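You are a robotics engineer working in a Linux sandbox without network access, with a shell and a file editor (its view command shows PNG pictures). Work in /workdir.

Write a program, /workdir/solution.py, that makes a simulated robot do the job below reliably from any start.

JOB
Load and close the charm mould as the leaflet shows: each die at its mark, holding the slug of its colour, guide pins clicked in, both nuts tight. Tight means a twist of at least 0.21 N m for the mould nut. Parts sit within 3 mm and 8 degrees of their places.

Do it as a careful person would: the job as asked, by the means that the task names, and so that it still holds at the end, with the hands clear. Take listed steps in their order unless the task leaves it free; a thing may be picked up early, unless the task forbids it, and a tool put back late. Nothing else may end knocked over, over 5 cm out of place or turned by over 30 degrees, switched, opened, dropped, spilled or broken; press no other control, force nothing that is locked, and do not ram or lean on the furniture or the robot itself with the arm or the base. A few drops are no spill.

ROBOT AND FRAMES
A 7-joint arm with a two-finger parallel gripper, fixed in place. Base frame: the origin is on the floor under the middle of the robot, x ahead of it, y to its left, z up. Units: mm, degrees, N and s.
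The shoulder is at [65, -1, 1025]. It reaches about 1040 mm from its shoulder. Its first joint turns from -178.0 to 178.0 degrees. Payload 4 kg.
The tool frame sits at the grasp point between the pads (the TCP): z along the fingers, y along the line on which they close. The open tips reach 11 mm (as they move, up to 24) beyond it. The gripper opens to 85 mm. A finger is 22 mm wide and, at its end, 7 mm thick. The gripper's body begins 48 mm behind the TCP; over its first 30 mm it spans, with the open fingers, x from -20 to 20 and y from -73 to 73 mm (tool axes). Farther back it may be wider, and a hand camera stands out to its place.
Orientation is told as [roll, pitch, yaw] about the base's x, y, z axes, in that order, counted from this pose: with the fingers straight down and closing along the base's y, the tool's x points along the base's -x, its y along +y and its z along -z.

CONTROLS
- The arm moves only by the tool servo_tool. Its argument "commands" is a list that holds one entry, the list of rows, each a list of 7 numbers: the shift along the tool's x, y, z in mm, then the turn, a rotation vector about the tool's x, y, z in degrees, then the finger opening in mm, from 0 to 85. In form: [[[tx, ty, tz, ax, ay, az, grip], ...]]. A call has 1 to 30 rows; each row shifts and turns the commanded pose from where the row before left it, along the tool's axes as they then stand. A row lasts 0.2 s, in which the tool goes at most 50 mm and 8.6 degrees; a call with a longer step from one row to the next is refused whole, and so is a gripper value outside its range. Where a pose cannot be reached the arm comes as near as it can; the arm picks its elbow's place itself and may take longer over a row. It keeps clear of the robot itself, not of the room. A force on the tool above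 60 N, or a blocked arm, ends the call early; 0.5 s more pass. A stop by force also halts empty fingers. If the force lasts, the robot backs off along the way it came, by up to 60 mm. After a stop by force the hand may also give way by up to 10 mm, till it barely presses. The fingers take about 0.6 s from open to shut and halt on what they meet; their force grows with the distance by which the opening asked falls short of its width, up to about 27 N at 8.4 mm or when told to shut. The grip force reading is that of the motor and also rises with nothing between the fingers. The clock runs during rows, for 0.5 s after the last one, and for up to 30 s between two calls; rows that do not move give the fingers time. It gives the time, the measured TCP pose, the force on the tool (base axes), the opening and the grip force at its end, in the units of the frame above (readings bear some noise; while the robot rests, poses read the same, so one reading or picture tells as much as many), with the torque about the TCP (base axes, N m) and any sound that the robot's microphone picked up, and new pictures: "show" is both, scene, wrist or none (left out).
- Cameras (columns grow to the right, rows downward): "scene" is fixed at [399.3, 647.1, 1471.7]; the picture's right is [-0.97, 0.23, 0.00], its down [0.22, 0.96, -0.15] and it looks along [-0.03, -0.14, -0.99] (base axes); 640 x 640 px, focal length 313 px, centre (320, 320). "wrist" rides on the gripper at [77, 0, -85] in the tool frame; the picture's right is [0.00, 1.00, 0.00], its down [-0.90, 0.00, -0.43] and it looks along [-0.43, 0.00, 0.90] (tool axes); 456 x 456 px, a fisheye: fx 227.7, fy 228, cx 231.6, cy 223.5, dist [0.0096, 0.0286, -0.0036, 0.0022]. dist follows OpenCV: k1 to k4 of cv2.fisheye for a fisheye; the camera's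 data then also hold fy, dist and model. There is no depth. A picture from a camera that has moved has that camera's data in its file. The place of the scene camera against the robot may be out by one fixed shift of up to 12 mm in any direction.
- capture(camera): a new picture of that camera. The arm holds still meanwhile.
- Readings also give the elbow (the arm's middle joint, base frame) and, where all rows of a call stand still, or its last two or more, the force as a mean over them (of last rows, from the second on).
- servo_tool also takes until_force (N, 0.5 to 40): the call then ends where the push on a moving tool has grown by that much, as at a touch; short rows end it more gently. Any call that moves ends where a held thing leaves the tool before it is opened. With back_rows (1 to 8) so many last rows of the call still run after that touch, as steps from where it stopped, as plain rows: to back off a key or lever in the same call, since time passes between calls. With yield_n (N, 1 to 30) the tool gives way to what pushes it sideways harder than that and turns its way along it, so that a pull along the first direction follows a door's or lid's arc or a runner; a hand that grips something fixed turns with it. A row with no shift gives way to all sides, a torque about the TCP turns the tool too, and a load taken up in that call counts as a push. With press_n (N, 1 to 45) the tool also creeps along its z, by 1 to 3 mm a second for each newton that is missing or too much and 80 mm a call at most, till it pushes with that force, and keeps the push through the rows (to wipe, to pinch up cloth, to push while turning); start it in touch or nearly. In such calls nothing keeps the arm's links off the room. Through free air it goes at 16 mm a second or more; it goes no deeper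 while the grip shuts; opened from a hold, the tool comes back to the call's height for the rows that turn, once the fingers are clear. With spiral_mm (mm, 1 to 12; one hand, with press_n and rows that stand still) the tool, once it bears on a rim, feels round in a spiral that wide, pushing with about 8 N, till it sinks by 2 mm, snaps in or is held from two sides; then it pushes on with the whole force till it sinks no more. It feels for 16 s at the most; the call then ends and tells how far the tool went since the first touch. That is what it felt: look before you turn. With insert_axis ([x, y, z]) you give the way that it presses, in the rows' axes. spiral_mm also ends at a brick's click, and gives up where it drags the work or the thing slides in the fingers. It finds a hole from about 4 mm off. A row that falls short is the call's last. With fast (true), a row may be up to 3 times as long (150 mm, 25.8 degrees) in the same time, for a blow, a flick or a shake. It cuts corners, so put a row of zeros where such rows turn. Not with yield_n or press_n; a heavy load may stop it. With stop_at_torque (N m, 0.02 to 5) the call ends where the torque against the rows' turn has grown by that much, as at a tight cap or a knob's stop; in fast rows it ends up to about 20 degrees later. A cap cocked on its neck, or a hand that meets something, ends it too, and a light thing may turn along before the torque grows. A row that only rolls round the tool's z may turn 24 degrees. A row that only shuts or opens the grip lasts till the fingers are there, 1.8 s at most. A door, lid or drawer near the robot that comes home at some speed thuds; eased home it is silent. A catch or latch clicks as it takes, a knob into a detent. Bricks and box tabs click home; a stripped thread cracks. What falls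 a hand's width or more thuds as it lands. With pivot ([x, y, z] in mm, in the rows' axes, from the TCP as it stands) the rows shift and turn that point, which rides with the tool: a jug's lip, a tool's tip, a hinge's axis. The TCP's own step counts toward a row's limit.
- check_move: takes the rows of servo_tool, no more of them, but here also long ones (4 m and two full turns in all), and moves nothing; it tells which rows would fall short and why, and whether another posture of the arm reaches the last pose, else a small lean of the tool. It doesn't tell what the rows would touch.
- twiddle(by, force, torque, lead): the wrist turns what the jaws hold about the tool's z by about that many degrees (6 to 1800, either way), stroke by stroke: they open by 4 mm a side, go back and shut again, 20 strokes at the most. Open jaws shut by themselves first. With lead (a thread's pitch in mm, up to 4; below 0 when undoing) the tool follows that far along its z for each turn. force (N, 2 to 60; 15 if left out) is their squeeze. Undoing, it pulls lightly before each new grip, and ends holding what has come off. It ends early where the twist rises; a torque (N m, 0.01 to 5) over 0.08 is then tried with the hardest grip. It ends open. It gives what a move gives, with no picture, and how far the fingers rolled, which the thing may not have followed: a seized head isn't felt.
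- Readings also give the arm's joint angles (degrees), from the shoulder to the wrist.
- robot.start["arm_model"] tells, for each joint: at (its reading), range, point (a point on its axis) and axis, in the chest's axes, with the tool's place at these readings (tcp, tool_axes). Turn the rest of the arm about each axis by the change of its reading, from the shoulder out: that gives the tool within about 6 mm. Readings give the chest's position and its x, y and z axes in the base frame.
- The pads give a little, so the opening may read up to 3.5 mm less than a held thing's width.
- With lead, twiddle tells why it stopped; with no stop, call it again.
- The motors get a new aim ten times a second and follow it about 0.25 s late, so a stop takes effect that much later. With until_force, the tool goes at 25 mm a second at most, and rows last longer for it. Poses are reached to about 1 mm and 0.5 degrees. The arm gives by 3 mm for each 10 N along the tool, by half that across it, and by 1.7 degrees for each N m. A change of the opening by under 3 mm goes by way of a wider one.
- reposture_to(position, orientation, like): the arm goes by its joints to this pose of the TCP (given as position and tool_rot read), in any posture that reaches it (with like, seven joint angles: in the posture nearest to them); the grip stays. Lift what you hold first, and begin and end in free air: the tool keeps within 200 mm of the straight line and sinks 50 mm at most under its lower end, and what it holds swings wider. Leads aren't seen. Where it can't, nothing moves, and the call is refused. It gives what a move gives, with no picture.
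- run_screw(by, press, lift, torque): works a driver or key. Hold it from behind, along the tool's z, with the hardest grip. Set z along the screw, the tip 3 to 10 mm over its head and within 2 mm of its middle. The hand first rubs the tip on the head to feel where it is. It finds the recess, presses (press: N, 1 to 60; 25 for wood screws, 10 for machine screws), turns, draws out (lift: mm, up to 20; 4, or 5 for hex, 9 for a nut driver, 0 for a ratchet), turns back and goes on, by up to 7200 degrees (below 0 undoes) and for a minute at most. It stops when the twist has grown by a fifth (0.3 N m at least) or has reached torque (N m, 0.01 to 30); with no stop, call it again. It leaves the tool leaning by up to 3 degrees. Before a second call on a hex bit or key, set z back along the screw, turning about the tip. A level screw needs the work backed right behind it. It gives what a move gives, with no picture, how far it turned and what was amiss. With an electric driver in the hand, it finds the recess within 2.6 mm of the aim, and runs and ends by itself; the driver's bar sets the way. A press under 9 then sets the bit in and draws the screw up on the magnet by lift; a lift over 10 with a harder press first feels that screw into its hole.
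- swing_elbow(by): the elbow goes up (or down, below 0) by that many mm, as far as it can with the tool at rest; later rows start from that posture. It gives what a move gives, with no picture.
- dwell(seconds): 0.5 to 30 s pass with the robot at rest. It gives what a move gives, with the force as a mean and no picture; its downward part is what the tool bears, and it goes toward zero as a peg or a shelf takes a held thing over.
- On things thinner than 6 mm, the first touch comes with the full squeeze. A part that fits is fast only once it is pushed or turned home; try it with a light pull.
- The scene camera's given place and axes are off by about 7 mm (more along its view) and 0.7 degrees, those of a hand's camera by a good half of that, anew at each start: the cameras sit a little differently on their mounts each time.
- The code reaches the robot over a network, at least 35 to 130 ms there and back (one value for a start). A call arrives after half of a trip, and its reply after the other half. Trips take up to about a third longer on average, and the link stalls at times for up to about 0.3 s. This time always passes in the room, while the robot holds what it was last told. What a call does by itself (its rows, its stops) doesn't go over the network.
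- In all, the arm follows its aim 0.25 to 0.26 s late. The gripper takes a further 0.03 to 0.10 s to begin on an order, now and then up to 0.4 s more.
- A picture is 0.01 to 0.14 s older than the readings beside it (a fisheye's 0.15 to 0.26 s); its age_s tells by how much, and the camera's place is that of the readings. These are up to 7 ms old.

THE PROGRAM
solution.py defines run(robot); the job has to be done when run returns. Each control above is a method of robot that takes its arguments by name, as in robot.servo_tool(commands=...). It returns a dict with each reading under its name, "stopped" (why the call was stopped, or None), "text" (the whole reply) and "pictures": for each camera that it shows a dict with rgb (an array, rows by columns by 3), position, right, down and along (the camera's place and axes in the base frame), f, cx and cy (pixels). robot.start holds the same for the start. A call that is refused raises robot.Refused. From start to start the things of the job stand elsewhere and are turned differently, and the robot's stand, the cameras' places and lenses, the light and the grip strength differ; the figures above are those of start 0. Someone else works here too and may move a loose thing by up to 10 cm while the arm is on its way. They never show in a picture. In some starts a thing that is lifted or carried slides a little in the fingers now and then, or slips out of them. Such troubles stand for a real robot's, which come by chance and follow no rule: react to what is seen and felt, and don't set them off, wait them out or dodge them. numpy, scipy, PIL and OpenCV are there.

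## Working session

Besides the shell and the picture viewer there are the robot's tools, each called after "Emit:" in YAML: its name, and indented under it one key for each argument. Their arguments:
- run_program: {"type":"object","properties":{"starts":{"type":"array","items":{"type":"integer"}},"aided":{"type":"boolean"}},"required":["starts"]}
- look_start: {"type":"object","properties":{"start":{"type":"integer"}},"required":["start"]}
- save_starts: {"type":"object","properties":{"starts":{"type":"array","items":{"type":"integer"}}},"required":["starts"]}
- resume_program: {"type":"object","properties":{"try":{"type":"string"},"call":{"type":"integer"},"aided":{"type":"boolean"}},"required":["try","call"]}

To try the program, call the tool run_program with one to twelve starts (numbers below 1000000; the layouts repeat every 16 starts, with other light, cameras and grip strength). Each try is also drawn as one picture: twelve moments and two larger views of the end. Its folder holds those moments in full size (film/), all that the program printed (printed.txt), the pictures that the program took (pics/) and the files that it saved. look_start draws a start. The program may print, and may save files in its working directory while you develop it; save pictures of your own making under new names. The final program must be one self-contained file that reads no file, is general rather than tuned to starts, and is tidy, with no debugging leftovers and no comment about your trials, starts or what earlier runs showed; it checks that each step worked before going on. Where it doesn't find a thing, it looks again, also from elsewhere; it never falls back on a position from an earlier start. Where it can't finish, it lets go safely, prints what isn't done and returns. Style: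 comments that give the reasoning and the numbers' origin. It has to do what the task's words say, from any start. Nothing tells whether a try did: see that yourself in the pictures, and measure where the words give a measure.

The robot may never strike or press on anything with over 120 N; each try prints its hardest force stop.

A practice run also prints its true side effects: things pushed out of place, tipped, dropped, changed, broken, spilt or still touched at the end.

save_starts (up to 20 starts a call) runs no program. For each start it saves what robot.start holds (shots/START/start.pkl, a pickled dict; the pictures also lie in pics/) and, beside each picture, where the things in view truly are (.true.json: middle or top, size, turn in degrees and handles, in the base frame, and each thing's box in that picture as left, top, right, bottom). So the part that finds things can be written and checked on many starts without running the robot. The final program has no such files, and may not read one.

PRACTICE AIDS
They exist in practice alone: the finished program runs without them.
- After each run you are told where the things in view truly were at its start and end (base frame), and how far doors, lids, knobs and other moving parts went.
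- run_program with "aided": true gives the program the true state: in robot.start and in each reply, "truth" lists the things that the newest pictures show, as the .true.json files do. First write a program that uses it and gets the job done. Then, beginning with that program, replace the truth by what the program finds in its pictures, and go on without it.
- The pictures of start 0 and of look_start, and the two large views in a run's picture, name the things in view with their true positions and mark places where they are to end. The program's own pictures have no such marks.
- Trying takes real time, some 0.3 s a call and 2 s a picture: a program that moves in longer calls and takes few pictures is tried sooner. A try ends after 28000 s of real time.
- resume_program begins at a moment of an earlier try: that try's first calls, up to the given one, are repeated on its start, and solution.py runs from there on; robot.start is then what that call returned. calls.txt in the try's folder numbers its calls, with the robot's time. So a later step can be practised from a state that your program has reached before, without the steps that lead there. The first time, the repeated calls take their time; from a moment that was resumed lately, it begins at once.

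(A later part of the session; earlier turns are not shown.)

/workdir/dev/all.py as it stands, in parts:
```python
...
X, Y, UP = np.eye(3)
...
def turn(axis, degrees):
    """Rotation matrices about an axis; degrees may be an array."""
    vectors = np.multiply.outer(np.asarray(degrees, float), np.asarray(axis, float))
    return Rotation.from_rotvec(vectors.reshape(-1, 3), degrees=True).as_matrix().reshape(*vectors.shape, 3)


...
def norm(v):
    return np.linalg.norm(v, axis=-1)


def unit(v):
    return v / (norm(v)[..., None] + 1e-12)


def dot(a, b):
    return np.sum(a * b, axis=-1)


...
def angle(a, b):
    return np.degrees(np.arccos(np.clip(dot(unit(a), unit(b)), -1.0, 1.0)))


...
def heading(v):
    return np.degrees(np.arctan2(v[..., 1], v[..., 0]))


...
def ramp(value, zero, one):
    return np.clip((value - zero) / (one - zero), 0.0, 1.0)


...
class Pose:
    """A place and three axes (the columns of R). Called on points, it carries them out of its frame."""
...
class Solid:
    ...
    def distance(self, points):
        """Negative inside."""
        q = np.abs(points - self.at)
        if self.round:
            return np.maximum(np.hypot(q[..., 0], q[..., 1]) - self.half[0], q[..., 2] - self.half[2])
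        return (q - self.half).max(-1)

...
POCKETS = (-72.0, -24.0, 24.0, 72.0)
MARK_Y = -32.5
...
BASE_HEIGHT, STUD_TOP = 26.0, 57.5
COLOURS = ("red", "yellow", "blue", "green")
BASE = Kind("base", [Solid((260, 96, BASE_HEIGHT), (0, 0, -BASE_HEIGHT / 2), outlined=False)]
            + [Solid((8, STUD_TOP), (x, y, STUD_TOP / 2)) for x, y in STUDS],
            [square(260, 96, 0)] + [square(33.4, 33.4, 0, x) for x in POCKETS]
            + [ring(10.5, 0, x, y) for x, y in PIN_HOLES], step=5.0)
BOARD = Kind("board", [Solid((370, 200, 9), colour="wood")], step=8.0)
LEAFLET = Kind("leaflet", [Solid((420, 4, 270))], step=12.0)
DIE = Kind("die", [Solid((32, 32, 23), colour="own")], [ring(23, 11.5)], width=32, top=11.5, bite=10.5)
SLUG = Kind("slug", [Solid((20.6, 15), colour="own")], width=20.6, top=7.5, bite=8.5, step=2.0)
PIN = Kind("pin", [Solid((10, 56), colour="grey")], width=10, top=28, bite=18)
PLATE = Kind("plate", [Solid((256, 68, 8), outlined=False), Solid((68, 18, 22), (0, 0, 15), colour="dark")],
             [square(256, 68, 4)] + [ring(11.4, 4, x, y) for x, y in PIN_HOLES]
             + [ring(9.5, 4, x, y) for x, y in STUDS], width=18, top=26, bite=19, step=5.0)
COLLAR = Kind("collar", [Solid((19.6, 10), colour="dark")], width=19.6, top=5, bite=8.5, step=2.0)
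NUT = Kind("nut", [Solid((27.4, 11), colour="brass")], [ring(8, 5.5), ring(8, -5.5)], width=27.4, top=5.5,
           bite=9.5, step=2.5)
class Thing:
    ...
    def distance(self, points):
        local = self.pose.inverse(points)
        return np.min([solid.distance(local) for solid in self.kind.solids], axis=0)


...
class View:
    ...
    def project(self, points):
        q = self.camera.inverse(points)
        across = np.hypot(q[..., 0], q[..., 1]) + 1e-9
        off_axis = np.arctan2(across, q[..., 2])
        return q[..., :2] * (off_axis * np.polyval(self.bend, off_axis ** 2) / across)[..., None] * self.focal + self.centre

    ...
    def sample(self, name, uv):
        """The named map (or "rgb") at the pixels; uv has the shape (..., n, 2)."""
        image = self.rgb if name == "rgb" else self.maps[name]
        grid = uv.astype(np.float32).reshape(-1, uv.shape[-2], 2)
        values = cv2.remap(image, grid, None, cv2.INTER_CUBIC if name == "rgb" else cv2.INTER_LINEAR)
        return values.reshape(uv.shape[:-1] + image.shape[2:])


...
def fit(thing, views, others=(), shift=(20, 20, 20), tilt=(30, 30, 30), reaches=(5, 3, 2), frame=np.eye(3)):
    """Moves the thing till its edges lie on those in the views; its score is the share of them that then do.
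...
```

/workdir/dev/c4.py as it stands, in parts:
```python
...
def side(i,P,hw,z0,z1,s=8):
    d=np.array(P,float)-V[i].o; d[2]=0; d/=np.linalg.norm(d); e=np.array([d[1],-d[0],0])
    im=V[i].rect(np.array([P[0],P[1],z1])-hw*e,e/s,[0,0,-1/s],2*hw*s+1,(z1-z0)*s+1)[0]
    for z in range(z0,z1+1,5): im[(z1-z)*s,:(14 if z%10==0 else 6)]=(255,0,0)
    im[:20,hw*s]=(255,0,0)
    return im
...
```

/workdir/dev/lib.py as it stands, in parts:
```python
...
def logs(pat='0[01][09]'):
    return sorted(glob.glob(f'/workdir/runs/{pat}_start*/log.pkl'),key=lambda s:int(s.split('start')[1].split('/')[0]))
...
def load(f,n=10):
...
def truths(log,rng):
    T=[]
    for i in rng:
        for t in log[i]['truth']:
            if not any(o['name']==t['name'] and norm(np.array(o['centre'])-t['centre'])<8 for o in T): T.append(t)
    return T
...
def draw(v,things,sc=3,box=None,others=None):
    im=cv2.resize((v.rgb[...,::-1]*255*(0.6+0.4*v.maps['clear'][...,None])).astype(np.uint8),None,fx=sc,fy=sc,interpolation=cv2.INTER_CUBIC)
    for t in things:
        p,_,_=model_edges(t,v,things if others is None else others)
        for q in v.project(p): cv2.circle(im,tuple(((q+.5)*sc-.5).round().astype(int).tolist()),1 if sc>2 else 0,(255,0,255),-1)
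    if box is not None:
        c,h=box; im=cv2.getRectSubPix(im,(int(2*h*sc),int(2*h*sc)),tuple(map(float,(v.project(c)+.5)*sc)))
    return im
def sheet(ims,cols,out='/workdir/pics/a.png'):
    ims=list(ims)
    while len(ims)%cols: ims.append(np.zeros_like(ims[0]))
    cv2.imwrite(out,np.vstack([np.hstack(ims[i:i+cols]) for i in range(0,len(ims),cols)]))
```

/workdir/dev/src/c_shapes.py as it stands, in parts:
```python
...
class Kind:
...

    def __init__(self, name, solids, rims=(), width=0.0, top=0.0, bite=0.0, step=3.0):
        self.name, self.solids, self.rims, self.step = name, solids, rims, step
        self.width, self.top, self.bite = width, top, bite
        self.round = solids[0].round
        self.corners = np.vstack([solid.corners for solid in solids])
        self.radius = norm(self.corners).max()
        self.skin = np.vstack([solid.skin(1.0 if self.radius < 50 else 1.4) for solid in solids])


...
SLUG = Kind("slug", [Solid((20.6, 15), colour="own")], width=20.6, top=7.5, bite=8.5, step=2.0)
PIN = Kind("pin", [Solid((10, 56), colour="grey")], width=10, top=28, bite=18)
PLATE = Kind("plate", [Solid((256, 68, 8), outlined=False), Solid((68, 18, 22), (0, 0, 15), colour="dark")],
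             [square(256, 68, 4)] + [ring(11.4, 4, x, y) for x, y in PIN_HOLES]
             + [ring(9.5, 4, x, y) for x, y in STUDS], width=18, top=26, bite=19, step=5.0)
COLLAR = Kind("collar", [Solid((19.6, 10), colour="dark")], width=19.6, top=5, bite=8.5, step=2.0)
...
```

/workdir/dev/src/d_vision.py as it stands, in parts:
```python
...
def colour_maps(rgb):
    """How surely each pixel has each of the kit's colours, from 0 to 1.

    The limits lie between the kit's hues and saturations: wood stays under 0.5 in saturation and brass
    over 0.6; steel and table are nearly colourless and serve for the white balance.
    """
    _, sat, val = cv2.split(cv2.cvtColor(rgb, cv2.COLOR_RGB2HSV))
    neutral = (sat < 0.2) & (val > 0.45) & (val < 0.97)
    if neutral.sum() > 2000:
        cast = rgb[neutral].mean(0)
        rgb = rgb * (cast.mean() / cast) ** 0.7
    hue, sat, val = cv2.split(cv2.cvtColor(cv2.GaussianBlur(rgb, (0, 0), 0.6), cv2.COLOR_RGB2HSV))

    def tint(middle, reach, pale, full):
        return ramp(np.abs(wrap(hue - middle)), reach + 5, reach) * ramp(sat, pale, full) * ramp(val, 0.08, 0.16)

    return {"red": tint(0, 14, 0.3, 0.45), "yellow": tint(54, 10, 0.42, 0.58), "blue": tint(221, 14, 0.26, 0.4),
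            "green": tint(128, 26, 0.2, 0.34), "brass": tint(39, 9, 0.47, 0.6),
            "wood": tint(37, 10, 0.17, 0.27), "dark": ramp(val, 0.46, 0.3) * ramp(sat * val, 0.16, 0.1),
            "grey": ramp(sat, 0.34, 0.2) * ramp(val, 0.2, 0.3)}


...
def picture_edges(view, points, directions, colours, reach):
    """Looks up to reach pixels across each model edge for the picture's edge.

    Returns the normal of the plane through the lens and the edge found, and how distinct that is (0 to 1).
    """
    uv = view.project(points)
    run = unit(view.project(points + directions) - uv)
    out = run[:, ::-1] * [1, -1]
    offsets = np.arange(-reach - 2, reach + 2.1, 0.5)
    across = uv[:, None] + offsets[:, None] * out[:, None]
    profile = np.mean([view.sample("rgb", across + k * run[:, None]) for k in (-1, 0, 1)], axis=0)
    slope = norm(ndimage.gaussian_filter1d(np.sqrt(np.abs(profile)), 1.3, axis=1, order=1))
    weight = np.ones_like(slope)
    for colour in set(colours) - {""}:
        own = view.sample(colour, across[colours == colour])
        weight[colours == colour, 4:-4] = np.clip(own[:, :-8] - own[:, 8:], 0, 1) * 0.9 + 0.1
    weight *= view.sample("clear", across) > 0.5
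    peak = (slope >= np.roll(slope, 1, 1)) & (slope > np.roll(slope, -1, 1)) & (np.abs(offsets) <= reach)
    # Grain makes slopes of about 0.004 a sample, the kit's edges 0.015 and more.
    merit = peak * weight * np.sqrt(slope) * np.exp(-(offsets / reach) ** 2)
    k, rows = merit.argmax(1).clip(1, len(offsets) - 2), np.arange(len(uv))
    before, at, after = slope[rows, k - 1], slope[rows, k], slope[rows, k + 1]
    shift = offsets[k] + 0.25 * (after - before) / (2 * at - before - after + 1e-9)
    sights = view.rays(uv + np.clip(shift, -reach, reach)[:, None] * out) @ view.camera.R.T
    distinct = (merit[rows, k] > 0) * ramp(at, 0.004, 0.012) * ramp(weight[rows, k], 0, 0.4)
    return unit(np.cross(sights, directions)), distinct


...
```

```bash
cd /workdir/dev
cat > src/e_search.py <<'EOF'
# ------------------------------------------------------------------------------------------- search

class Volume:
    """For a grid over the table, how well the views agree that a cell has each colour."""

    STEP = 2.5

    def __init__(self, views, low, high, table):
        self.views, self.table = views, table
        ticks = [table + np.arange(5, 80, 8.0)] + [np.arange(low[k], high[k], self.STEP) for k in (1, 0)]
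        self.points = np.stack(np.meshgrid(*ticks, indexing="ij")[::-1], -1)
        self.pixels = [view.project(self.points).astype(np.float32) for view in views]
        self.seen = [view.sample("clear", uv) > 0.99 for view, uv in zip(views, self.pixels)]
        self.cache = {}

    def agreement(self, colour):
        """A geometric mean: it lets one of many views be blocked, but wants at least two."""
        if colour not in self.cache:
            total = sum(np.log(view.sample(colour, uv) + 0.08) * seen
                        for view, uv, seen in zip(self.views, self.pixels, self.seen))
            count = sum(seen.astype(np.float32) for seen in self.seen)
            self.cache[colour] = (np.exp(total / np.maximum(count, 1)) - 0.08) * (count >= 2)
        return self.cache[colour]

    def blobs(self, colour, size, least=0.12):
        """Middles and long directions of the patches of about this size that stand out, the clearest first."""
        volume, sigma = self.agreement(colour), size / 4 / self.STEP
        bump = (ndimage.gaussian_filter(volume, (0.7, sigma, sigma))
                - ndimage.gaussian_filter(volume, (0.7, 2.5 * sigma, 2.5 * sigma)))
        cells = np.argwhere((bump == ndimage.maximum_filter(bump, (5, 7, 7))) & (bump > least))
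        found = []
        for k, j, i in sorted(cells.tolist(), key=lambda cell: -bump[tuple(cell)]):
            patches, _ = ndimage.label(volume[k] > 0.5 * volume[k, j, i])
            patch = self.points[k][(patches == patches[j, i]) & (norm(self.points[k] - self.points[k, j, i]) < 70)]
            lengthwise = np.linalg.svd(patch - patch.mean(0), full_matrices=False)[2][0]
            found.append((self.points[k, j, i], patch, heading(lengthwise)))
        return found


def best_fit(kind, colour, poses, views, others, **options):
    """The thing that fits best when started from each of the poses."""
    tries = [Thing(kind, pose, colour) for pose in poses]
    views = sorted(views, key=lambda view: norm(view.camera.p - poses[0].p))[:7]
    for thing in tries:
        fit(thing, views, others, reaches=(5, 4), **options)
    best = max(tries, key=lambda thing: thing.score)
    fit(best, views, others, reaches=(3, 2), **options)
    return best


def find_base(volume, others):
    """The base shows by its four marks in a row, which also tell whose pocket is which."""
    marks = [(colour, p) for colour in COLOURS for p, patch, _ in volume.blobs(colour, 14, 0.05)
             if len(patch) < 70 and abs(p[2] - volume.table - BASE_HEIGHT) < 18]
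    found = []
    for (_, first), (_, last) in itertools.permutations(marks, 2):
        if abs(norm(last - first) - (POCKETS[-1] - POCKETS[0])) < 9:
            row = [min(marks, key=lambda mark: norm(mark[1] - p)) for p in np.linspace(first, last, 4)]
            if len({colour for colour, _ in row}) == 4 and norm([p for _, p in row] - np.linspace(first, last, 4)).max() < 12:
                R = turn(UP, heading(last - first))
                pose = Pose(np.mean([p for _, p in row], axis=0) - R @ Y * MARK_Y, R)
                base = best_fit(BASE, None, [pose], volume.views, others, tilt=(1, 1, 5))
                base.marks = [colour for colour, _ in row]
                found.append(base)
    return max((base for base in found if base.score > 0.5), key=lambda base: base.score, default=None)


def find_board(volume):
    """The patch of wood that is nearest to the board in size."""
    patches, count = ndimage.label(ndimage.binary_opening(volume.agreement("wood")[0] > 0.5, iterations=2))
    found = []
    for k in range(1, count + 1):
        points = volume.points[0][patches == k]
        middle, sides, degrees = cv2.minAreaRect(points[:, :2].astype(np.float32))
        if np.abs(np.sort(sides) - [200, 370]).max() < 45:
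            pose = Pose([*middle, points[0, 2]], turn(UP, degrees + 90 * (sides[0] < sides[1])))
            shifts = itertools.product((-12, 0, 12), (-12, 0, 12), [0])
            found.append(best_fit(BOARD, None, [pose @ Pose(s) for s in shifts], volume.views, (), tilt=(0.2, 0.2, 5)))
    return max((board for board in found if board.score > 0.35), key=lambda board: board.score, default=None)


def find_leaflet(cloud, table, views, toward):
    """The steep plane through most of the high feature points, and its end on the side of the point toward."""
    high = cloud[(cloud[:, 2] > table + 70) & (cloud[:, 2] < table + 290)]
    if len(high) < 20:
        return None
    trios = high[np.random.default_rng(0).integers(len(high), size=(600, 3))]
    normals = unit(np.cross(trios[:, 1] - trios[:, 0], trios[:, 2] - trios[:, 0]))
    on_plane = (np.abs(high @ normals.T - dot(normals, trios[:, 0])) < 4) & (np.abs(normals[:, 2]) < 0.6) & (norm(normals) > 0.5)
    points = high[on_plane[:, on_plane.sum(0).argmax()]]
    if len(points) < 20:
        return None
    middle = points.mean(0)
    normal = np.linalg.svd(points - middle, full_matrices=False)[2][2]
    across = unit(np.cross(normal, UP))
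    across *= np.sign(across @ (toward - middle))
    upward = np.cross(across, normal)
    upward *= np.sign(upward[2])
    length, _, height = 2 * LEAFLET.solids[0].half
    # The print ends a little short of the sheet; the fit finds the edge itself.
    middle = middle + across * (np.percentile((points - middle) @ across, 97) - length / 2)
    middle = middle + upward * ((table - middle[2]) / upward[2] + height / 2)
    R = np.c_[across, np.cross(upward, across), upward]
    return best_fit(LEAFLET, None, [Pose(middle + across * s, R) for s in range(0, 70, 10)], views, (),
                    shift=(10, 3, 3), tilt=(2, 0.5, 2), frame=R)


def starting_poses(kind, p, patch, lengthwise, upright):
    """Where a fit may start for a blob: standing (then also a little tipped), or lying on its side."""
    if kind is PLATE:
        return [Pose(patch.mean(0) - UP * z, turn(UP, lengthwise)) for z in (10, 18)] if len(patch) > 90 else []
    if kind is PIN:
        if upright:
            return [Pose(p - UP * z) for z in (0, 10, 20)]
        return [Pose(patch.mean(0), turn(UP, lengthwise) @ turn(Y, 90))]
    if not upright:
        return [Pose(p, turn(UP, yaw) @ turn(Y, 90)) for yaw in range(0, 180 if kind.round else 360, 30)]
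    return [Pose(p, turn(UP, yaw)) for yaw in ([0] if kind.round else (0, 22, 45, 67))]


def find_parts(volume, kind, colour, others, count, good):
    """Up to count loose parts of a kind that are none of the others."""
    tint = colour or next(solid.colour for solid in kind.solids if solid.colour)
    found = []
    for upright in (True, False):
        for p, patch, lengthwise in volume.blobs(tint, kind.width, 0.06 if kind is PIN else 0.12)[:14]:
            known = [*others, *(thing for thing in found if thing.score > good)]
            poses = starting_poses(kind, p, patch, lengthwise, upright)
            if poses and all(other.distance(p) > 0 for other in known if other.kind.width):
                found.append(best_fit(kind, colour, poses, volume.views, others))
        if sum(thing.score > good for thing in found) >= count:
            break
    return sorted(found, key=lambda thing: -thing.score)


EOF
cat > f6.py <<'EOF'
from lib import *
fs=logs('011') if sys.argv[1]=='a' else logs()[int(sys.argv[2]):int(sys.argv[3])]
ims=[]
for f in fs:
    n=11 if '011' in f else 10
    t0=time.time(); log,V,m,cloud=load(f,n); T=truths(log,range(1,8)); TT=[th for th in map(thing_of,T) if th]
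    V=V[1:n if n==11 else 8]
    z=cloud[:,2]; z=z[abs(z-np.median(z))<45]; table=np.percentile(z,20)
    vol=Volume(V,(-50,0),(900,850),table); t1=time.time()
    base=find_base(vol,[]); board=find_board(vol); lf=find_leaflet(cloud,table,V,base.pose.p)
    def err(th):
        c=[o for o in TT if o.kind is th.kind and (th.kind is not DIE or o.colour==th.colour)]
        return min([norm(o.pose.p-th.pose.p) for o in c],default=-1)
    print(f[13:25],'table',table.round(1),'base',base.marks==list(COLOURS),round(base.score,2),round(err(base),1),'board',board and (round(board.score,2),board.pose.p),'leaf',lf and (round(lf.score,2),lf.pose.p,heading(lf.pose.R[:,0]).round(),angle(lf.pose.R[:,2],UP).round()),round(t1-t0,1),round(time.time()-t1,1))
    if lf: ims.append(draw(V[0],[lf],2)[:600])
    if len(sys.argv)==3: continue
    others=[base]; s=''
    for K,col,cnt in [(PLATE,None,1)]+[(DIE,c,1) for c in COLOURS]+[(SLUG,c,1) for c in COLOURS]+[(NUT,None,2),(COLLAR,None,2),(PIN,None,2)]:
        t1=time.time(); F=find_parts(vol,K,col,others,cnt,0.55 if K is not PIN else .25); others+=F[:cnt]
        s+=f' |{K.name[:3]} '+' '.join(f'{th.score:.2f}'+(f'/{err(th):.0f}' if err(th)>2.5 else '') for th in F[:cnt+1])+(f' ({time.time()-t1:.0f}s)' if time.time()-t1>4 else '')
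    print(s)
if ims: sheet([cv2.resize(i,None,fx=.55,fy=.55,interpolation=cv2.INTER_AREA) for i in ims],3)
EOF
time python3 f6.py a
```

```text
/011_start16 table 782.9 base True 0.8 1.7 board (np.float64(0.54), array([545.93, 352.89, 783.88])) leaf (np.float64(0.73), array([ 58.7 , 810.66, 903.07]), np.float64(-49.0), np.float64(29.0)) 2.2 2.7
 |pla 0.72 0.25/307 |die 0.83 0.58/425 |die 0.66 0.29/493 |die 0.72 0.49/395 |die 0.69 0.43/490 |slu 0.78 0.53/69 |slu 0.82 0.65/286 |slu 0.87 0.84/221 |slu 0.76 0.67/221 |nut 0.80 0.74 0.29/440 |col 0.83 0.81 0.68/388 |pin 0.38/4 0.37/659 0.37/3 (7s)
/011_start18 table 781.0 base True 0.85 0.9 board (np.float64(0.62), array([509.85, 388.62, 783.34])) leaf (np.float64(0.67), array([-53.34, 861.1 , 906.12]), np.float64(-39.0), np.float64(30.0)) 2.3 2.9
 |pla 0.80 0.24/460 |die 0.88 0.88 |die 0.81 0.39/444 |die 0.86 0.54/399 |die 0.82 0.45/595 |slu 0.85 0.48/399 |slu 0.84/60 0.84 |slu 0.88 0.79/410 |slu 0.71/311 0.69 |nut 0.86 0.77 0.38/432 |col 0.91 0.83 0.73/409 |pin 0.64/593 0.53/441 0.48/457 (7s)
/011_start19 table 782.2 base True 0.8 1.3 board (np.float64(0.56), array([510.22, 389.02, 783.58])) leaf (np.float64(0.69), array([-24.58, 887.06, 903.2 ]), np.float64(-49.0), np.float64(29.0)) 1.6 2.2
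 |pla 0.79 0.24/578 |die 0.86 0.60/442 |die 0.88 0.30/423 |die 0.85 0.53/338 |die 0.84 0.41/466 |slu 0.87 0.56/400 |slu 0.79 0.78/61 |slu 0.90 0.86/79 |slu 0.79 0.67/111 |nut 0.85 0.83 0.38/365 |col 0.93 0.90 0.67/311 |pin 0.53/596 0.51/465 0.42/379 (7s)
/011_start20 table 783.5 base True 0.73 1.8 board (np.float64(0.59), array([367.51, 318.26, 785.5 ])) leaf None 2.1 2.9
 |pla 0.76 0.23/172 |die 0.78/3 0.55/550 |die 0.73/4 0.52/495 |die 0.78/3 0.36/420 |die 0.76/4 0.43/503 |slu 0.85/3 0.73/60 |slu 0.84/3 0.62/414 |slu 0.84/3 0.69/172 |slu 0.71 0.65/382 |nut 0.82 0.73/3 0.52/672 |col 0.87 0.84 0.61/447 |pin 0.44 0.41 0.32/439 (9s)
/011_start21 table 781.4 base True 0.87 0.4 board (np.float64(0.59), array([403.59, 423.62, 783.4 ])) leaf None 2.1 3.5
 |pla 0.82 0.43/440 |die 0.92 0.52/428 |die 0.88 0.35/465 |die 0.88 0.49/331 |die 0.84 0.42/633 |slu 0.90 0.85/72 |slu 0.85 0.70/101 |slu 0.91 0.82/268 |slu 0.84 0.40/533 |nut 0.81 0.76/269 0.75 |col 0.93 0.93 0.71/375 |pin 0.65/432 0.58/445 0.58/503 (9s)
/011_start23 table 781.0 base True 0.82 1.1 board (np.float64(0.53), array([439.17, 388.94, 783.08])) leaf (np.float64(0.8), array([-107.92,  878.78,  899.87]), np.float64(-40.0), np.float64(30.0)) 2.9 4.1
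 |pla 0.75 0.35/442 |die 0.77 0.42/463 |die 0.46/13 0.45 (7s) |die 0.81 0.45/572 |die 0.80 0.45/494 |slu 0.89 0.68/88 |slu 0.86 0.64/288 |slu 0.91 0.83/210 |slu 0.85 0.71/93 |nut 0.83 0.76 0.33/298 |col 0.89 0.88 0.73/503 |pin 0.57/529 0.47/453 0.46/457 (10s)
/011_start26 table 781.4 base True 0.82 1.1 board (np.float64(0.6), array([474.63, 281.79, 783.39])) leaf (np.float64(0.65), array([-58.34, 788.56, 900.96]), np.float64(-45.0), np.float64(30.0)) 2.7 4.4
 |pla 0.78 0.26/393 |die 0.81 0.45/404 |die 0.77 0.47/516 |die 0.82 0.42/478 |die 0.76 0.34/541 |slu 0.85 0.79/58 |slu 0.75 0.60/117 |slu 0.89 0.86/222 |slu 0.80 0.69/221 |nut 0.85 0.83 0.58/680 |col 0.89 0.86 0.55/173 |pin 0.52/555 0.46/452 0.44/440 (8s)
/011_start28 table 785.2 base True 0.85 1.5 board None leaf (np.float64(0.77), array([ 48.52, 756.87, 902.55]), np.float64(-49.0), np.float64(29.0)) 1.9 2.6
 |pla 0.78 0.28/569 |die 0.76 0.38/433 |die 0.80 0.33/467 |die 0.78 0.52/439 |die 0.75 0.37/502 |slu 0.80 0.48/359 |slu 0.83 0.71/65 |slu 0.89 0.76/184 |slu 0.75 0.70/195 |nut 0.88 0.79 0.65/285 |col 0.92 0.92 0.66/202 |pin 0.60/642 0.40 0.40/406 (8s)
real	3m52.966s
user	3m53.928s
sys	0m3.540s
```

View /workdir/pics/a.png

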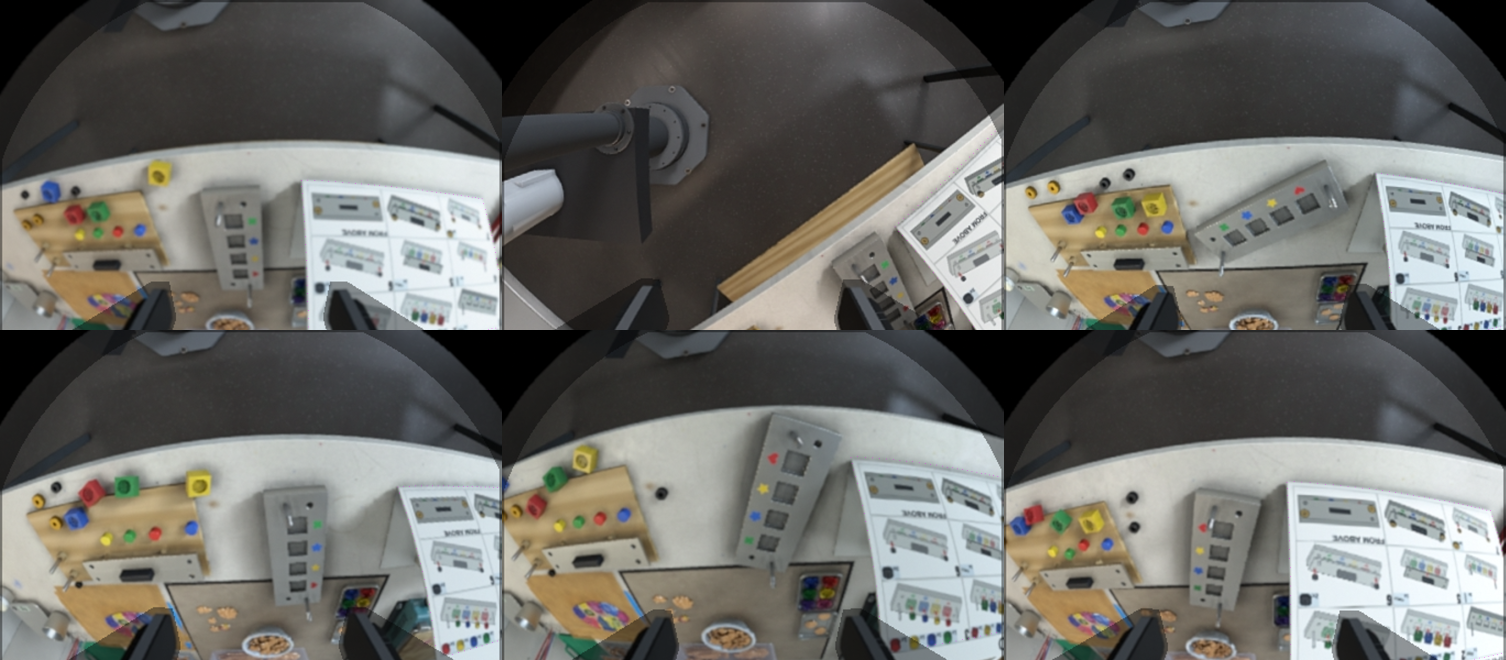

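```bash
cd /workdir/dev && cat > f7.py <<'EOF'
from lib import *
ims=[]
for f in [logs('011')[i] for i in (0,1,4,5)]:
    n=11; log,V,m,cloud=load(f,n); T=truths(log,range(1,8)); TT=[th for th in map(thing_of,T) if th]
    V=V[1:n]; vol=Volume(V,(-50,0),(900,850),781)
    base=find_base(vol,[]); others=[base]
    for K,col,cnt in [(DIE,'yellow',1)]+[(SLUG,c,1) for c in COLOURS]+[(NUT,None,2),(COLLAR,None,2)]:
        F=find_parts(vol,K,col,others,cnt,0.55)
        for th in F[:cnt+2]:
            e=min(norm(o.pose.p-th.pose.p) for o in TT if o.kind is th.kind)
            if e>4 and th.score>(.6 if K is not DIE else .44):
                v=min([v for v in V if v.sample('clear',v.project(th.pose.p[None]))[0]>.9],key=lambda v:norm(v.camera.p-th.pose.p))
                im=draw(v,[th],4,(th.pose.p,20)); cv2.putText(im,f'{K.name}{th.score:.2f} z{th.pose.p[2]:.0f} t{angle(th.pose.R[:,2],UP):.0f}',(2,12),0,.38,(255,255,255),1); ims.append(im)
        others+=F[:cnt]
sheet(ims,8)
EOF
time python3 f7.py
```

```text
real	0m46.861s
user	0m47.124s
sys	0m1.865s
```

View /workdir/pics/a.png

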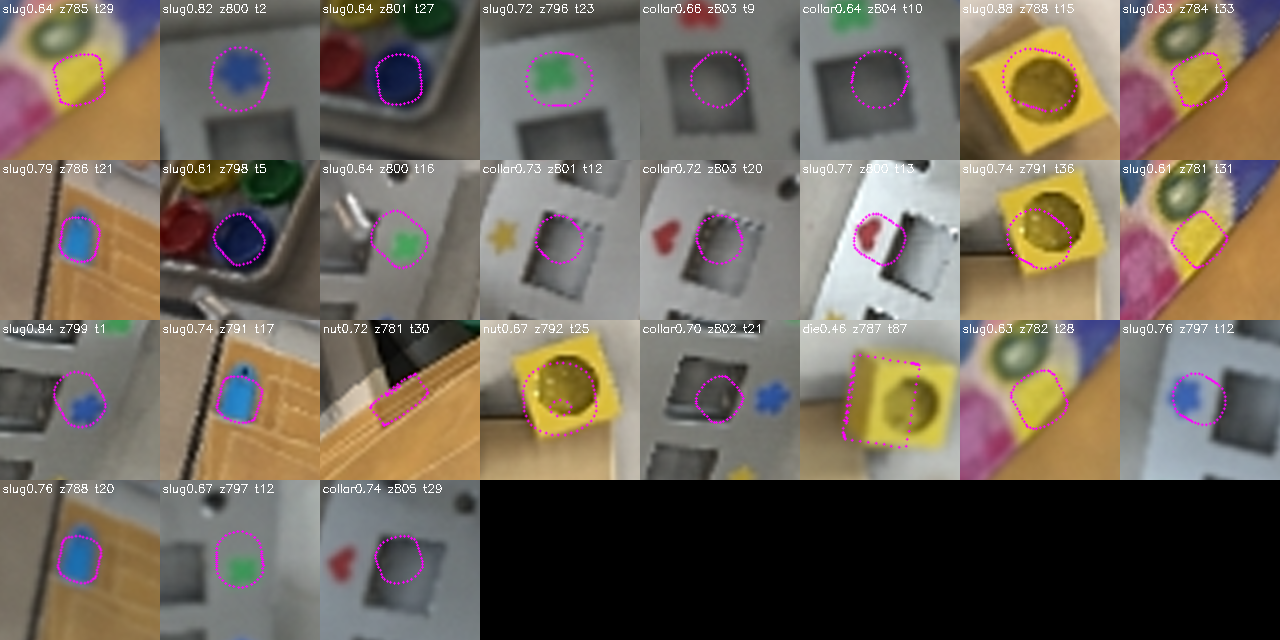

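```bash
cd /workdir/dev && cat > f8.py <<'EOF'
from lib import *
ims=[]
for i in (5,7):
    f=logs('011')[i]; n=11; log,V,m,cloud=load(f,n); V=V[1:n]; vol=Volume(V,(50,0),(800,750),781 if i==5 else 785)
    for c,k in (('wood',0),('yellow',2),('grey',6),('dark',0),('brass',1)):
        ims.append(cv2.cvtColor((vol.agreement(c)[k][::-1].clip(0,1)*255).astype(np.uint8),cv2.COLOR_GRAY2BGR))
    print([(p,len(q)) for p,q,_ in vol.blobs('yellow',32)])
for i in (3,4):
    f=logs('011')[i]; n=11; log,V,m,cloud=load(f,n); print(f,((cloud[:,2]>850)&(cloud[:,2]<1070)).sum())
    for k in (0,1,2,3,4): ims.append(cv2.resize((V[k].rgb[...,::-1]*255).astype(np.uint8),(300,300),interpolation=cv2.INTER_AREA))
sheet(ims,5)
EOF
time python3 f8.py
```

```text
[(array([425. , 377.5, 794. ]), 72), (array([685., 485., 786.]), 77), (array([235., 455., 794.]), 169), (array([442.5, 217.5, 786. ]), 78), (array([712.5, 607.5, 786. ]), 29), (array([462.5, 267.5, 794. ]), 72), (array([690. , 567.5, 786. ]), 63)]
[(array([397.5, 337.5, 790. ]), 183), (array([542.5, 275. , 798. ]), 83), (array([785. , 377.5, 790. ]), 63), (array([797.5, 462.5, 790. ]), 31), (array([547.5, 100. , 790. ]), 46)]
/workdir/runs/011_start20/log.pkl 58
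/workdir/runs/011_start21/log.pkl 27
real	0m5.818s
user	0m5.332s
sys	0m1.211s
```

View /workdir/pics/a.png

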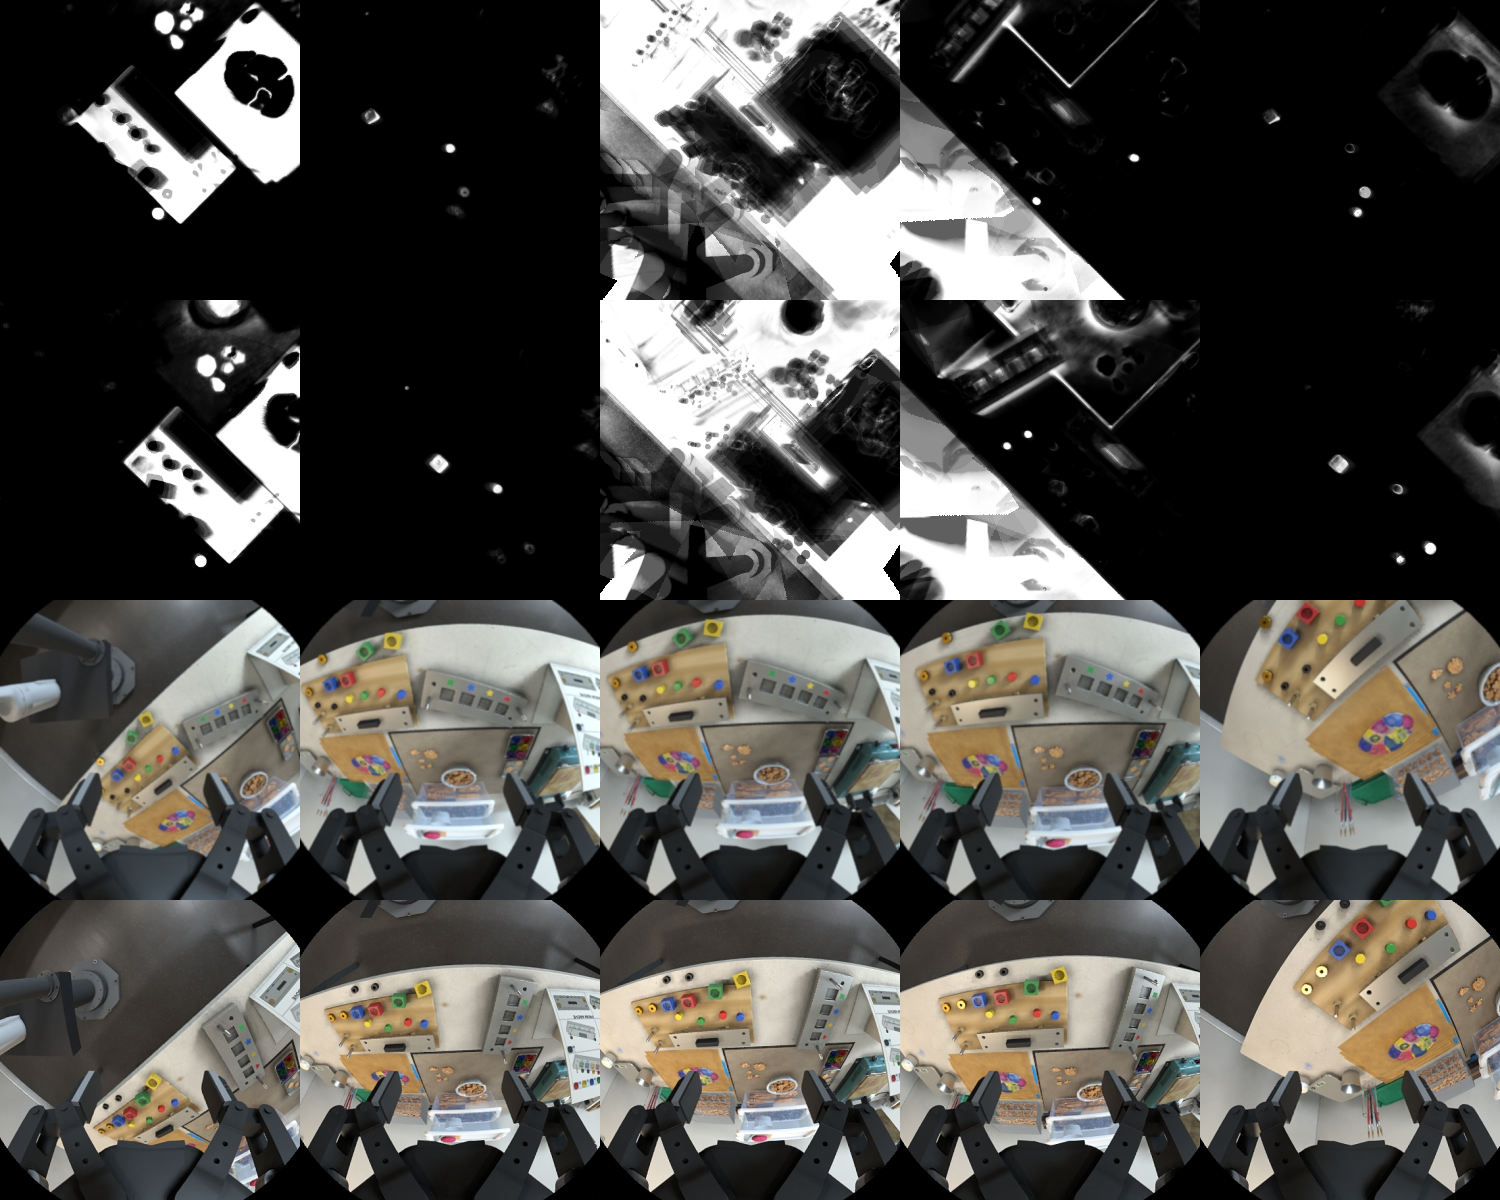

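```bash
cd /workdir/dev && python3 - <<'EOF'
s=open('src/e_search.py').read()
a=s.index('def find_board'); b=s.index('def find_leaflet')
s=s[:a]+'''def find_board(volume, table):
    """The rectangle of the board's size with the most wood inside it and the least around it."""
    wood, points = volume.agreement("wood")[0, ::2, ::2].astype(np.float32), volume.points[0, ::2, ::2]
    y, x = np.mgrid[-46:47, -46:47] * 2 * volume.STEP
    best = (-1, None)
    for yaw in range(0, 180, 2):
        outside = (np.abs(np.dstack([x, y]) @ turn(UP, yaw)[:2, :2]) - BOARD.solids[0].half[:2]).max(-1)
        inner, outer = (outside > -25) & (outside < 0), (outside > 0) & (outside < 15)
        match = cv2.filter2D(wood, -1, inner / inner.sum() - outer / outer.sum(), borderType=cv2.BORDER_CONSTANT)
        if match.max() > best[0]:
            best = (match.max(), Pose([*points.reshape(-1, 3)[match.argmax(), :2], table + 4.5], turn(UP, yaw)))
    board = best_fit(BOARD, None, [best[1]], volume.views, (), shift=(9, 9, 1), tilt=(0.05, 0.05, 3))
    return board if board.score > 0.3 else None


'''+s[b:]
a=s.index('def starting_poses')
s=s[:a]+'''def starting_poses(kind, p, patch, lengthwise, stance):
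    """Where fits may start for a blob: standing (stance 0), propped on an edge (1) or on its side (2)."""
    if kind is PLATE:
        return [Pose(patch.mean(0) - UP * z, turn(UP, lengthwise)) for z in (10, 18) if len(patch) > 60 and not stance]
    if kind is PIN:
        return [[Pose(p - UP * z) for z in (0, 10, 20)], [], [Pose(patch.mean(0), turn(UP, lengthwise) @ turn(Y, 90))]][stance]
    if stance == 2:
        return [Pose(p, turn(UP, yaw) @ turn(Y, 90)) for yaw in range(0, 180 if kind.round else 360, 30)]
    tips = [turn(turn(UP, way) @ X, 20) for way in (0, 90, 180, 270)] if stance else [np.eye(3)]
    return [Pose(p, tip @ turn(UP, yaw)) for tip in tips for yaw in ([0] if kind.round else (0, 22, 45, 67))]


def overlap(thing, others):
    """How deep the thing's skin lies in any of the others, the deepest tenth aside."""
    skin = thing.pose(thing.kind.skin[::23])
    return max((-np.percentile(other.distance(skin), 10) for other in others), default=0.0)


def find_parts(volume, kind, colour, others, count, near):
    """Up to count loose parts of a kind. Look-alikes lose by their fit and by their distance from the thing near."""
    tint = colour or next(solid.colour for solid in kind.solids if solid.colour)
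    blobs = [blob for blob in volume.blobs(tint, kind.width, 0.05 if kind is PIN else 0.1)
             if near.distance(blob[0]) < 260 and all(other.distance(blob[0]) > -2 for other in others)]
    blobs = sorted(blobs, key=lambda blob: near.distance(blob[0]) > 90)[:10]
    found = []
    for stance in range(3):
        for blob in blobs:
            poses = starting_poses(kind, *blob, stance)
            if poses and all(thing.distance(blob[0]) > 2 for thing in found if thing.score > kind.sure):
                thing = best_fit(kind, colour, poses, volume.views, others)
                thing.score -= 0.2 * ramp(near.distance(thing.pose.p), 70, 220)
                if thing.score > kind.sure - 0.2 and overlap(thing, others) < 3.5:
                    found.append(thing)
        found = sorted(found, key=lambda thing: -thing.score)
        found = [a for k, a in enumerate(found) if all(norm(a.pose.p - b.pose.p) > kind.width * 0.8 for b in found[:k])]
        if sum(thing.score > kind.sure for thing in found) >= count:
            break
    return found[:count + EXTRA]


EXTRA = 0
'''
open('src/e_search.py','w').write(s)
s=open('src/d_vision.py').read()
s=s.replace('"yellow": tint(54, 10, 0.42, 0.58)','"yellow": tint(53, 11, 0.44, 0.58)').replace('ramp(weight[rows, k], 0, 0.4)','ramp(weight[rows, k], 0.05, 0.55)')
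open('src/d_vision.py','w').write(s)
s=open('src/c_shapes.py').read()
s=s.replace('bite=0.0, step=3.0):','bite=0.0, step=3.0, sure=0.65):').replace('self.width, self.top, self.bite = width, top, bite','self.width, self.top, self.bite, self.sure = width, top, bite, sure').replace('top=28, bite=18)','top=28, bite=18, sure=0.3)').replace('bite=19, step=5.0)','bite=19, step=5.0, sure=0.55)')
open('src/c_shapes.py','w').write(s)
s=open('f6.py').read()
s=s.replace('board=find_board(vol)','board=find_board(vol,base.pose.p[2]-26)').replace('others=[base]; s','import lib; lib.EXTRA=1; others=[base,board]; s').replace('others,cnt,0.55 if K is not PIN else .25)','others,cnt,board)').replace("board and (round(board.score,2),board.pose.p)","board and (round(float(board.score),2),board.pose.p)").replace("'leaf',lf and (round(lf.score,2),lf.pose.p,heading(lf.pose.R[:,0]).round(),angle(lf.pose.R[:,2],UP).round()),","")
open('f6.py','w').write(s)
EOF
(python3 f6.py b 0 8 > /tmp/o1 2>&1 &  python3 f6.py b 8 16 > /tmp/o2 2>&1; wait; cat /tmp/o1 /tmp/o2)
```

```text
/010_start16 table 786.8 base True 0.79 3.7 board (0.51, array([545.73, 352.69, 787.33])) 2.1 1.8
 |pla 0.71/4 |die 0.76/5 |die 0.54/5 (7s) |die 0.70/4 |die 0.65/4 (4s) |slu 0.73/5 |slu 0.79/5 |slu 0.81/5 |slu 0.72/4 |nut 0.62/5 0.61/4 (4s) |col 0.79/5 0.78/4 |pin 0.40/183 0.38/218 0.27/170 (7s)
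/010_start17 table 781.9 base True 0.86 1.2 board (0.55, array([439.44, 316.88, 784.51])) 1.9 2.1
 |pla 0.79 |die 0.82 |die 0.69 |die 0.80 |die 0.67 |slu 0.87 |slu 0.88 0.45/278 |slu 0.89 |slu 0.84 |nut 0.88 |col 0.58/286 0.57/286 0.53/276 (6s) |pin 0.50/210 0.40/3 0.39/226 (7s)
/009_start18 table 779.6 base True 0.81 1.7 board (0.56, array([511.53, 387.98, 784.02])) 1.3 1.5
 |pla 0.78 |die 0.83 |die 0.45/409 |die 0.81 |die 0.70 |slu 0.77 |slu 0.80 |slu 0.81 |slu 0.67 |nut 0.85 0.79 |col 0.85 0.83 0.60/296 |pin 0.43/119 0.31/25 0.28/149 (6s)
/010_start19 table 775.9 base True 0.78 6.8 board (0.52, array([509.75, 390.16, 777.65])) 1.4 1.7
 |pla 0.70/6 |die 0.81/6 |die 0.72/5 |die 0.79/7 |die 0.74/6 |slu 0.82/5 |slu 0.72/6 0.57/286 |slu 0.84/5 |slu 0.69/6 |nut 0.85/8 0.83/7 |col 0.86/7 0.84/7 0.52/264 |pin 0.33/241 0.33/198 0.29/10 (6s)
Traceback (most recent call last):
  File "/workdir/dev/f6.py", line 10, in <module>
    base=find_base(vol,[]); board=find_board(vol,base.pose.p[2]-26); lf=find_leaflet(cloud,table,V,base.pose.p)
                                                 ^^^^^^^^^
AttributeError: 'NoneType' object has no attribute 'pose'
/009_start24 table 780.9 base True 0.79 1.3 board (0.59, array([510.49, 247.58, 784.38])) 1.9 1.9
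 |pla 0.76 |die 0.79 |die  (6s) |die 0.77 |die 0.82 |slu 0.81/3 |slu 0.80 0.59/109 |slu 0.81 |slu 0.79 |nut 0.84 0.76 |col 0.87/3 0.86 |pin 0.44/130 0.35/135 0.32/154 (7s)
/010_start25 table 781.0 base True 0.8 0.5 board (0.47, array([475.18, 423.77, 782.97])) 1.9 2.0
 |pla 0.68 |die 0.68 (5s) |die 0.49 (7s) |die 0.75 |die 0.65 |slu 0.76 |slu 0.69 0.55/285 |slu 0.85 |slu 0.67 |nut 0.66 0.65 0.51/118 |col 0.85 0.72 |pin 0.32/256 0.29/154 0.29/185 (8s)
Traceback (most recent call last):
  File "/workdir/dev/f6.py", line 10, in <module>
    base=find_base(vol,[]); board=find_board(vol,base.pose.p[2]-26); lf=find_leaflet(cloud,table,V,base.pose.p)
                                                 ^^^^^^^^^
AttributeError: 'NoneType' object has no attribute 'pose'
```

```bash
cd /workdir/dev && cat > f9.py <<'EOF'
from lib import *
ims=[]
L=logs()
for li,name,col in [(2,'star','yellow'),(8,'star','yellow'),(9,'star','yellow'),(0,'star','yellow'),(1,'nut','brass'),(1,'collar','dark'),(1,'pin','grey'),(0,'pin','grey')]:
    log,V,m,cloud=load(L[li]); T=truths(log,range(1,8)); t=[t for t in T if name in t['name']][-1 if name=='nut' else 0]; c=np.array(t['centre'],float); print(t['name'],t['tilt'],[x['centre'] for x in T if name in x['name']])
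    for v in V[1:8]:
        uv=tuple(map(float,v.project(c))); a=cv2.getRectSubPix((v.rgb[...,::-1]*255).astype(np.uint8),(50,50),uv)
        b=cv2.getRectSubPix(np.dstack([v.maps[col],v.maps[col],v.maps[col]*v.maps['clear']]).__mul__(255).astype(np.uint8),(50,50),uv)
        ims.append(cv2.resize(np.hstack([a,b]),None,fx=2.2,fy=2.2,interpolation=cv2.INTER_CUBIC))
sheet(ims,7)
for li in (4,10):
    log,V,m,cloud=load(L[li]); z=cloud[:,2]; z=z[abs(z-np.median(z))<45]; table=np.percentile(z,20)
    vol=Volume(V[1:8],(-50,0),(900,850),table); print(table,[t['centre'] for t in truths(log,range(1,8)) if 'base' in t['name']])
    for c in COLOURS: print(c,[(p.tolist(),len(q)) for p,q,_ in vol.blobs(c,14,.02) if p[0]<300 and p[1]>450])
EOF
time python3 f9.py
```

```text
star die 0 [[337.0, 452.0, 800.0]]
star die 0 [[368.0, 299.0, 800.0]]
star die 0 [[290.0, 482.0, 800.0]]
star die 0 [[286.0, 426.0, 791.0]]
mould nut 0 [[462.0, 209.0, 794.0], [449.0, 144.0, 785.0]]
steel collar 0 [[114.0, 500.0, 785.0], [543.0, 259.0, 794.0]]
guide pin 0 [[590.0, 265.0, 817.0], [551.0, 226.0, 817.0]]
guide pin 0 [[697.0, 301.0, 817.0], [658.0, 262.0, 817.0]]
787.4222113542461 [[143.0, 578.0, 822.0]]
red [([112.5, 817.5, 792.4222113542461], 106), ([102.5, 810.0, 792.4222113542461], 106), ([127.5, 797.5, 816.4222113542461], 88), ([135.0, 787.5, 824.4222113542461], 63), ([145.0, 770.0, 864.4222113542461], 97), ([172.5, 727.5, 864.4222113542461], 85), ([210.0, 767.5, 864.4222113542461], 19), ([182.5, 812.5, 864.4222113542461], 17), ([157.5, 735.0, 848.4222113542461], 98), ([150.0, 745.0, 840.4222113542461], 215), ([167.5, 847.5, 824.4222113542461], 12), ([172.5, 835.0, 840.4222113542461], 22), ([202.5, 780.0, 856.4222113542461], 18), ([190.0, 805.0, 840.4222113542461], 26), ([197.5, 792.5, 848.4222113542461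], 23), ([115.0, 617.5, 864.4222113542461], 7), ([67.5, 630.0, 792.4222113542461], 9)]
yellow [([155.0, 810.0, 816.4222113542461], 83), ([135.0, 832.5, 792.4222113542461], 83), ([192.5, 745.0, 864.4222113542461], 86), ([182.5, 760.0, 848.4222113542461], 92)]
blue [([140.0, 790.0, 792.4222113542461], 68), ([147.5, 760.0, 816.4222113542461], 62), ([127.5, 540.0, 816.4222113542461], 20), ([195.0, 697.5, 864.4222113542461], 57), ([170.0, 745.0, 864.4222113542461], 82), ([152.5, 532.5, 864.4222113542461], 25)]
green [([157.5, 810.0, 792.4222113542461], 70), ([182.5, 780.0, 824.4222113542461], 30), ([137.5, 497.5, 792.4222113542461], 20), ([185.0, 762.5, 864.4222113542461], 74), ([217.5, 722.5, 864.4222113542461], 58), ([205.0, 732.5, 848.4222113542461], 63), ([200.0, 745.0, 840.4222113542461], 69)]
783.7360789294275 [[169.0, 569.0, 822.0]]
red [([230.0, 745.0, 820.7360789294275], 79), ([212.5, 767.5, 788.7360789294275], 109), ([220.0, 782.5, 788.7360789294275], 109), ([207.5, 785.0, 788.7360789294275], 109), ([255.0, 702.5, 860.7360789294275], 97), ([150.0, 505.0, 860.7360789294275], 10), ([107.5, 507.5, 788.7360789294275], 16), ([262.5, 847.5, 788.7360789294275], 3)]
yellow [([255.0, 777.5, 812.7360789294275], 97), ([242.5, 792.5, 788.7360789294275], 105), ([235.0, 810.0, 788.7360789294275], 105), ([275.0, 720.0, 860.7360789294275], 97), ([160.0, 527.5, 804.7360789294275], 6)]
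blue [([207.5, 550.0, 812.7360789294275], 25), ([257.5, 722.5, 820.7360789294275], 47), ([237.5, 742.5, 788.7360789294275], 105), ([247.5, 757.5, 788.7360789294275], 105), ([275.0, 700.0, 836.7360789294275], 152), ([237.5, 522.5, 860.7360789294275], 27), ([290.0, 785.0, 788.7360789294275], 5)]
green [([280.0, 752.5, 812.7360789294275], 76), ([265.0, 770.0, 788.7360789294275], 89), ([247.5, 575.0, 812.7360789294275], 18), ([270.0, 737.5, 860.7360789294275], 88), ([290.0, 710.0, 844.7360789294275], 80), ([295.0, 697.5, 860.7360789294275], 61), ([270.0, 542.5, 860.7360789294275], 8)]
real	0m14.222s
user	0m13.334s
sys	0m2.121s
```

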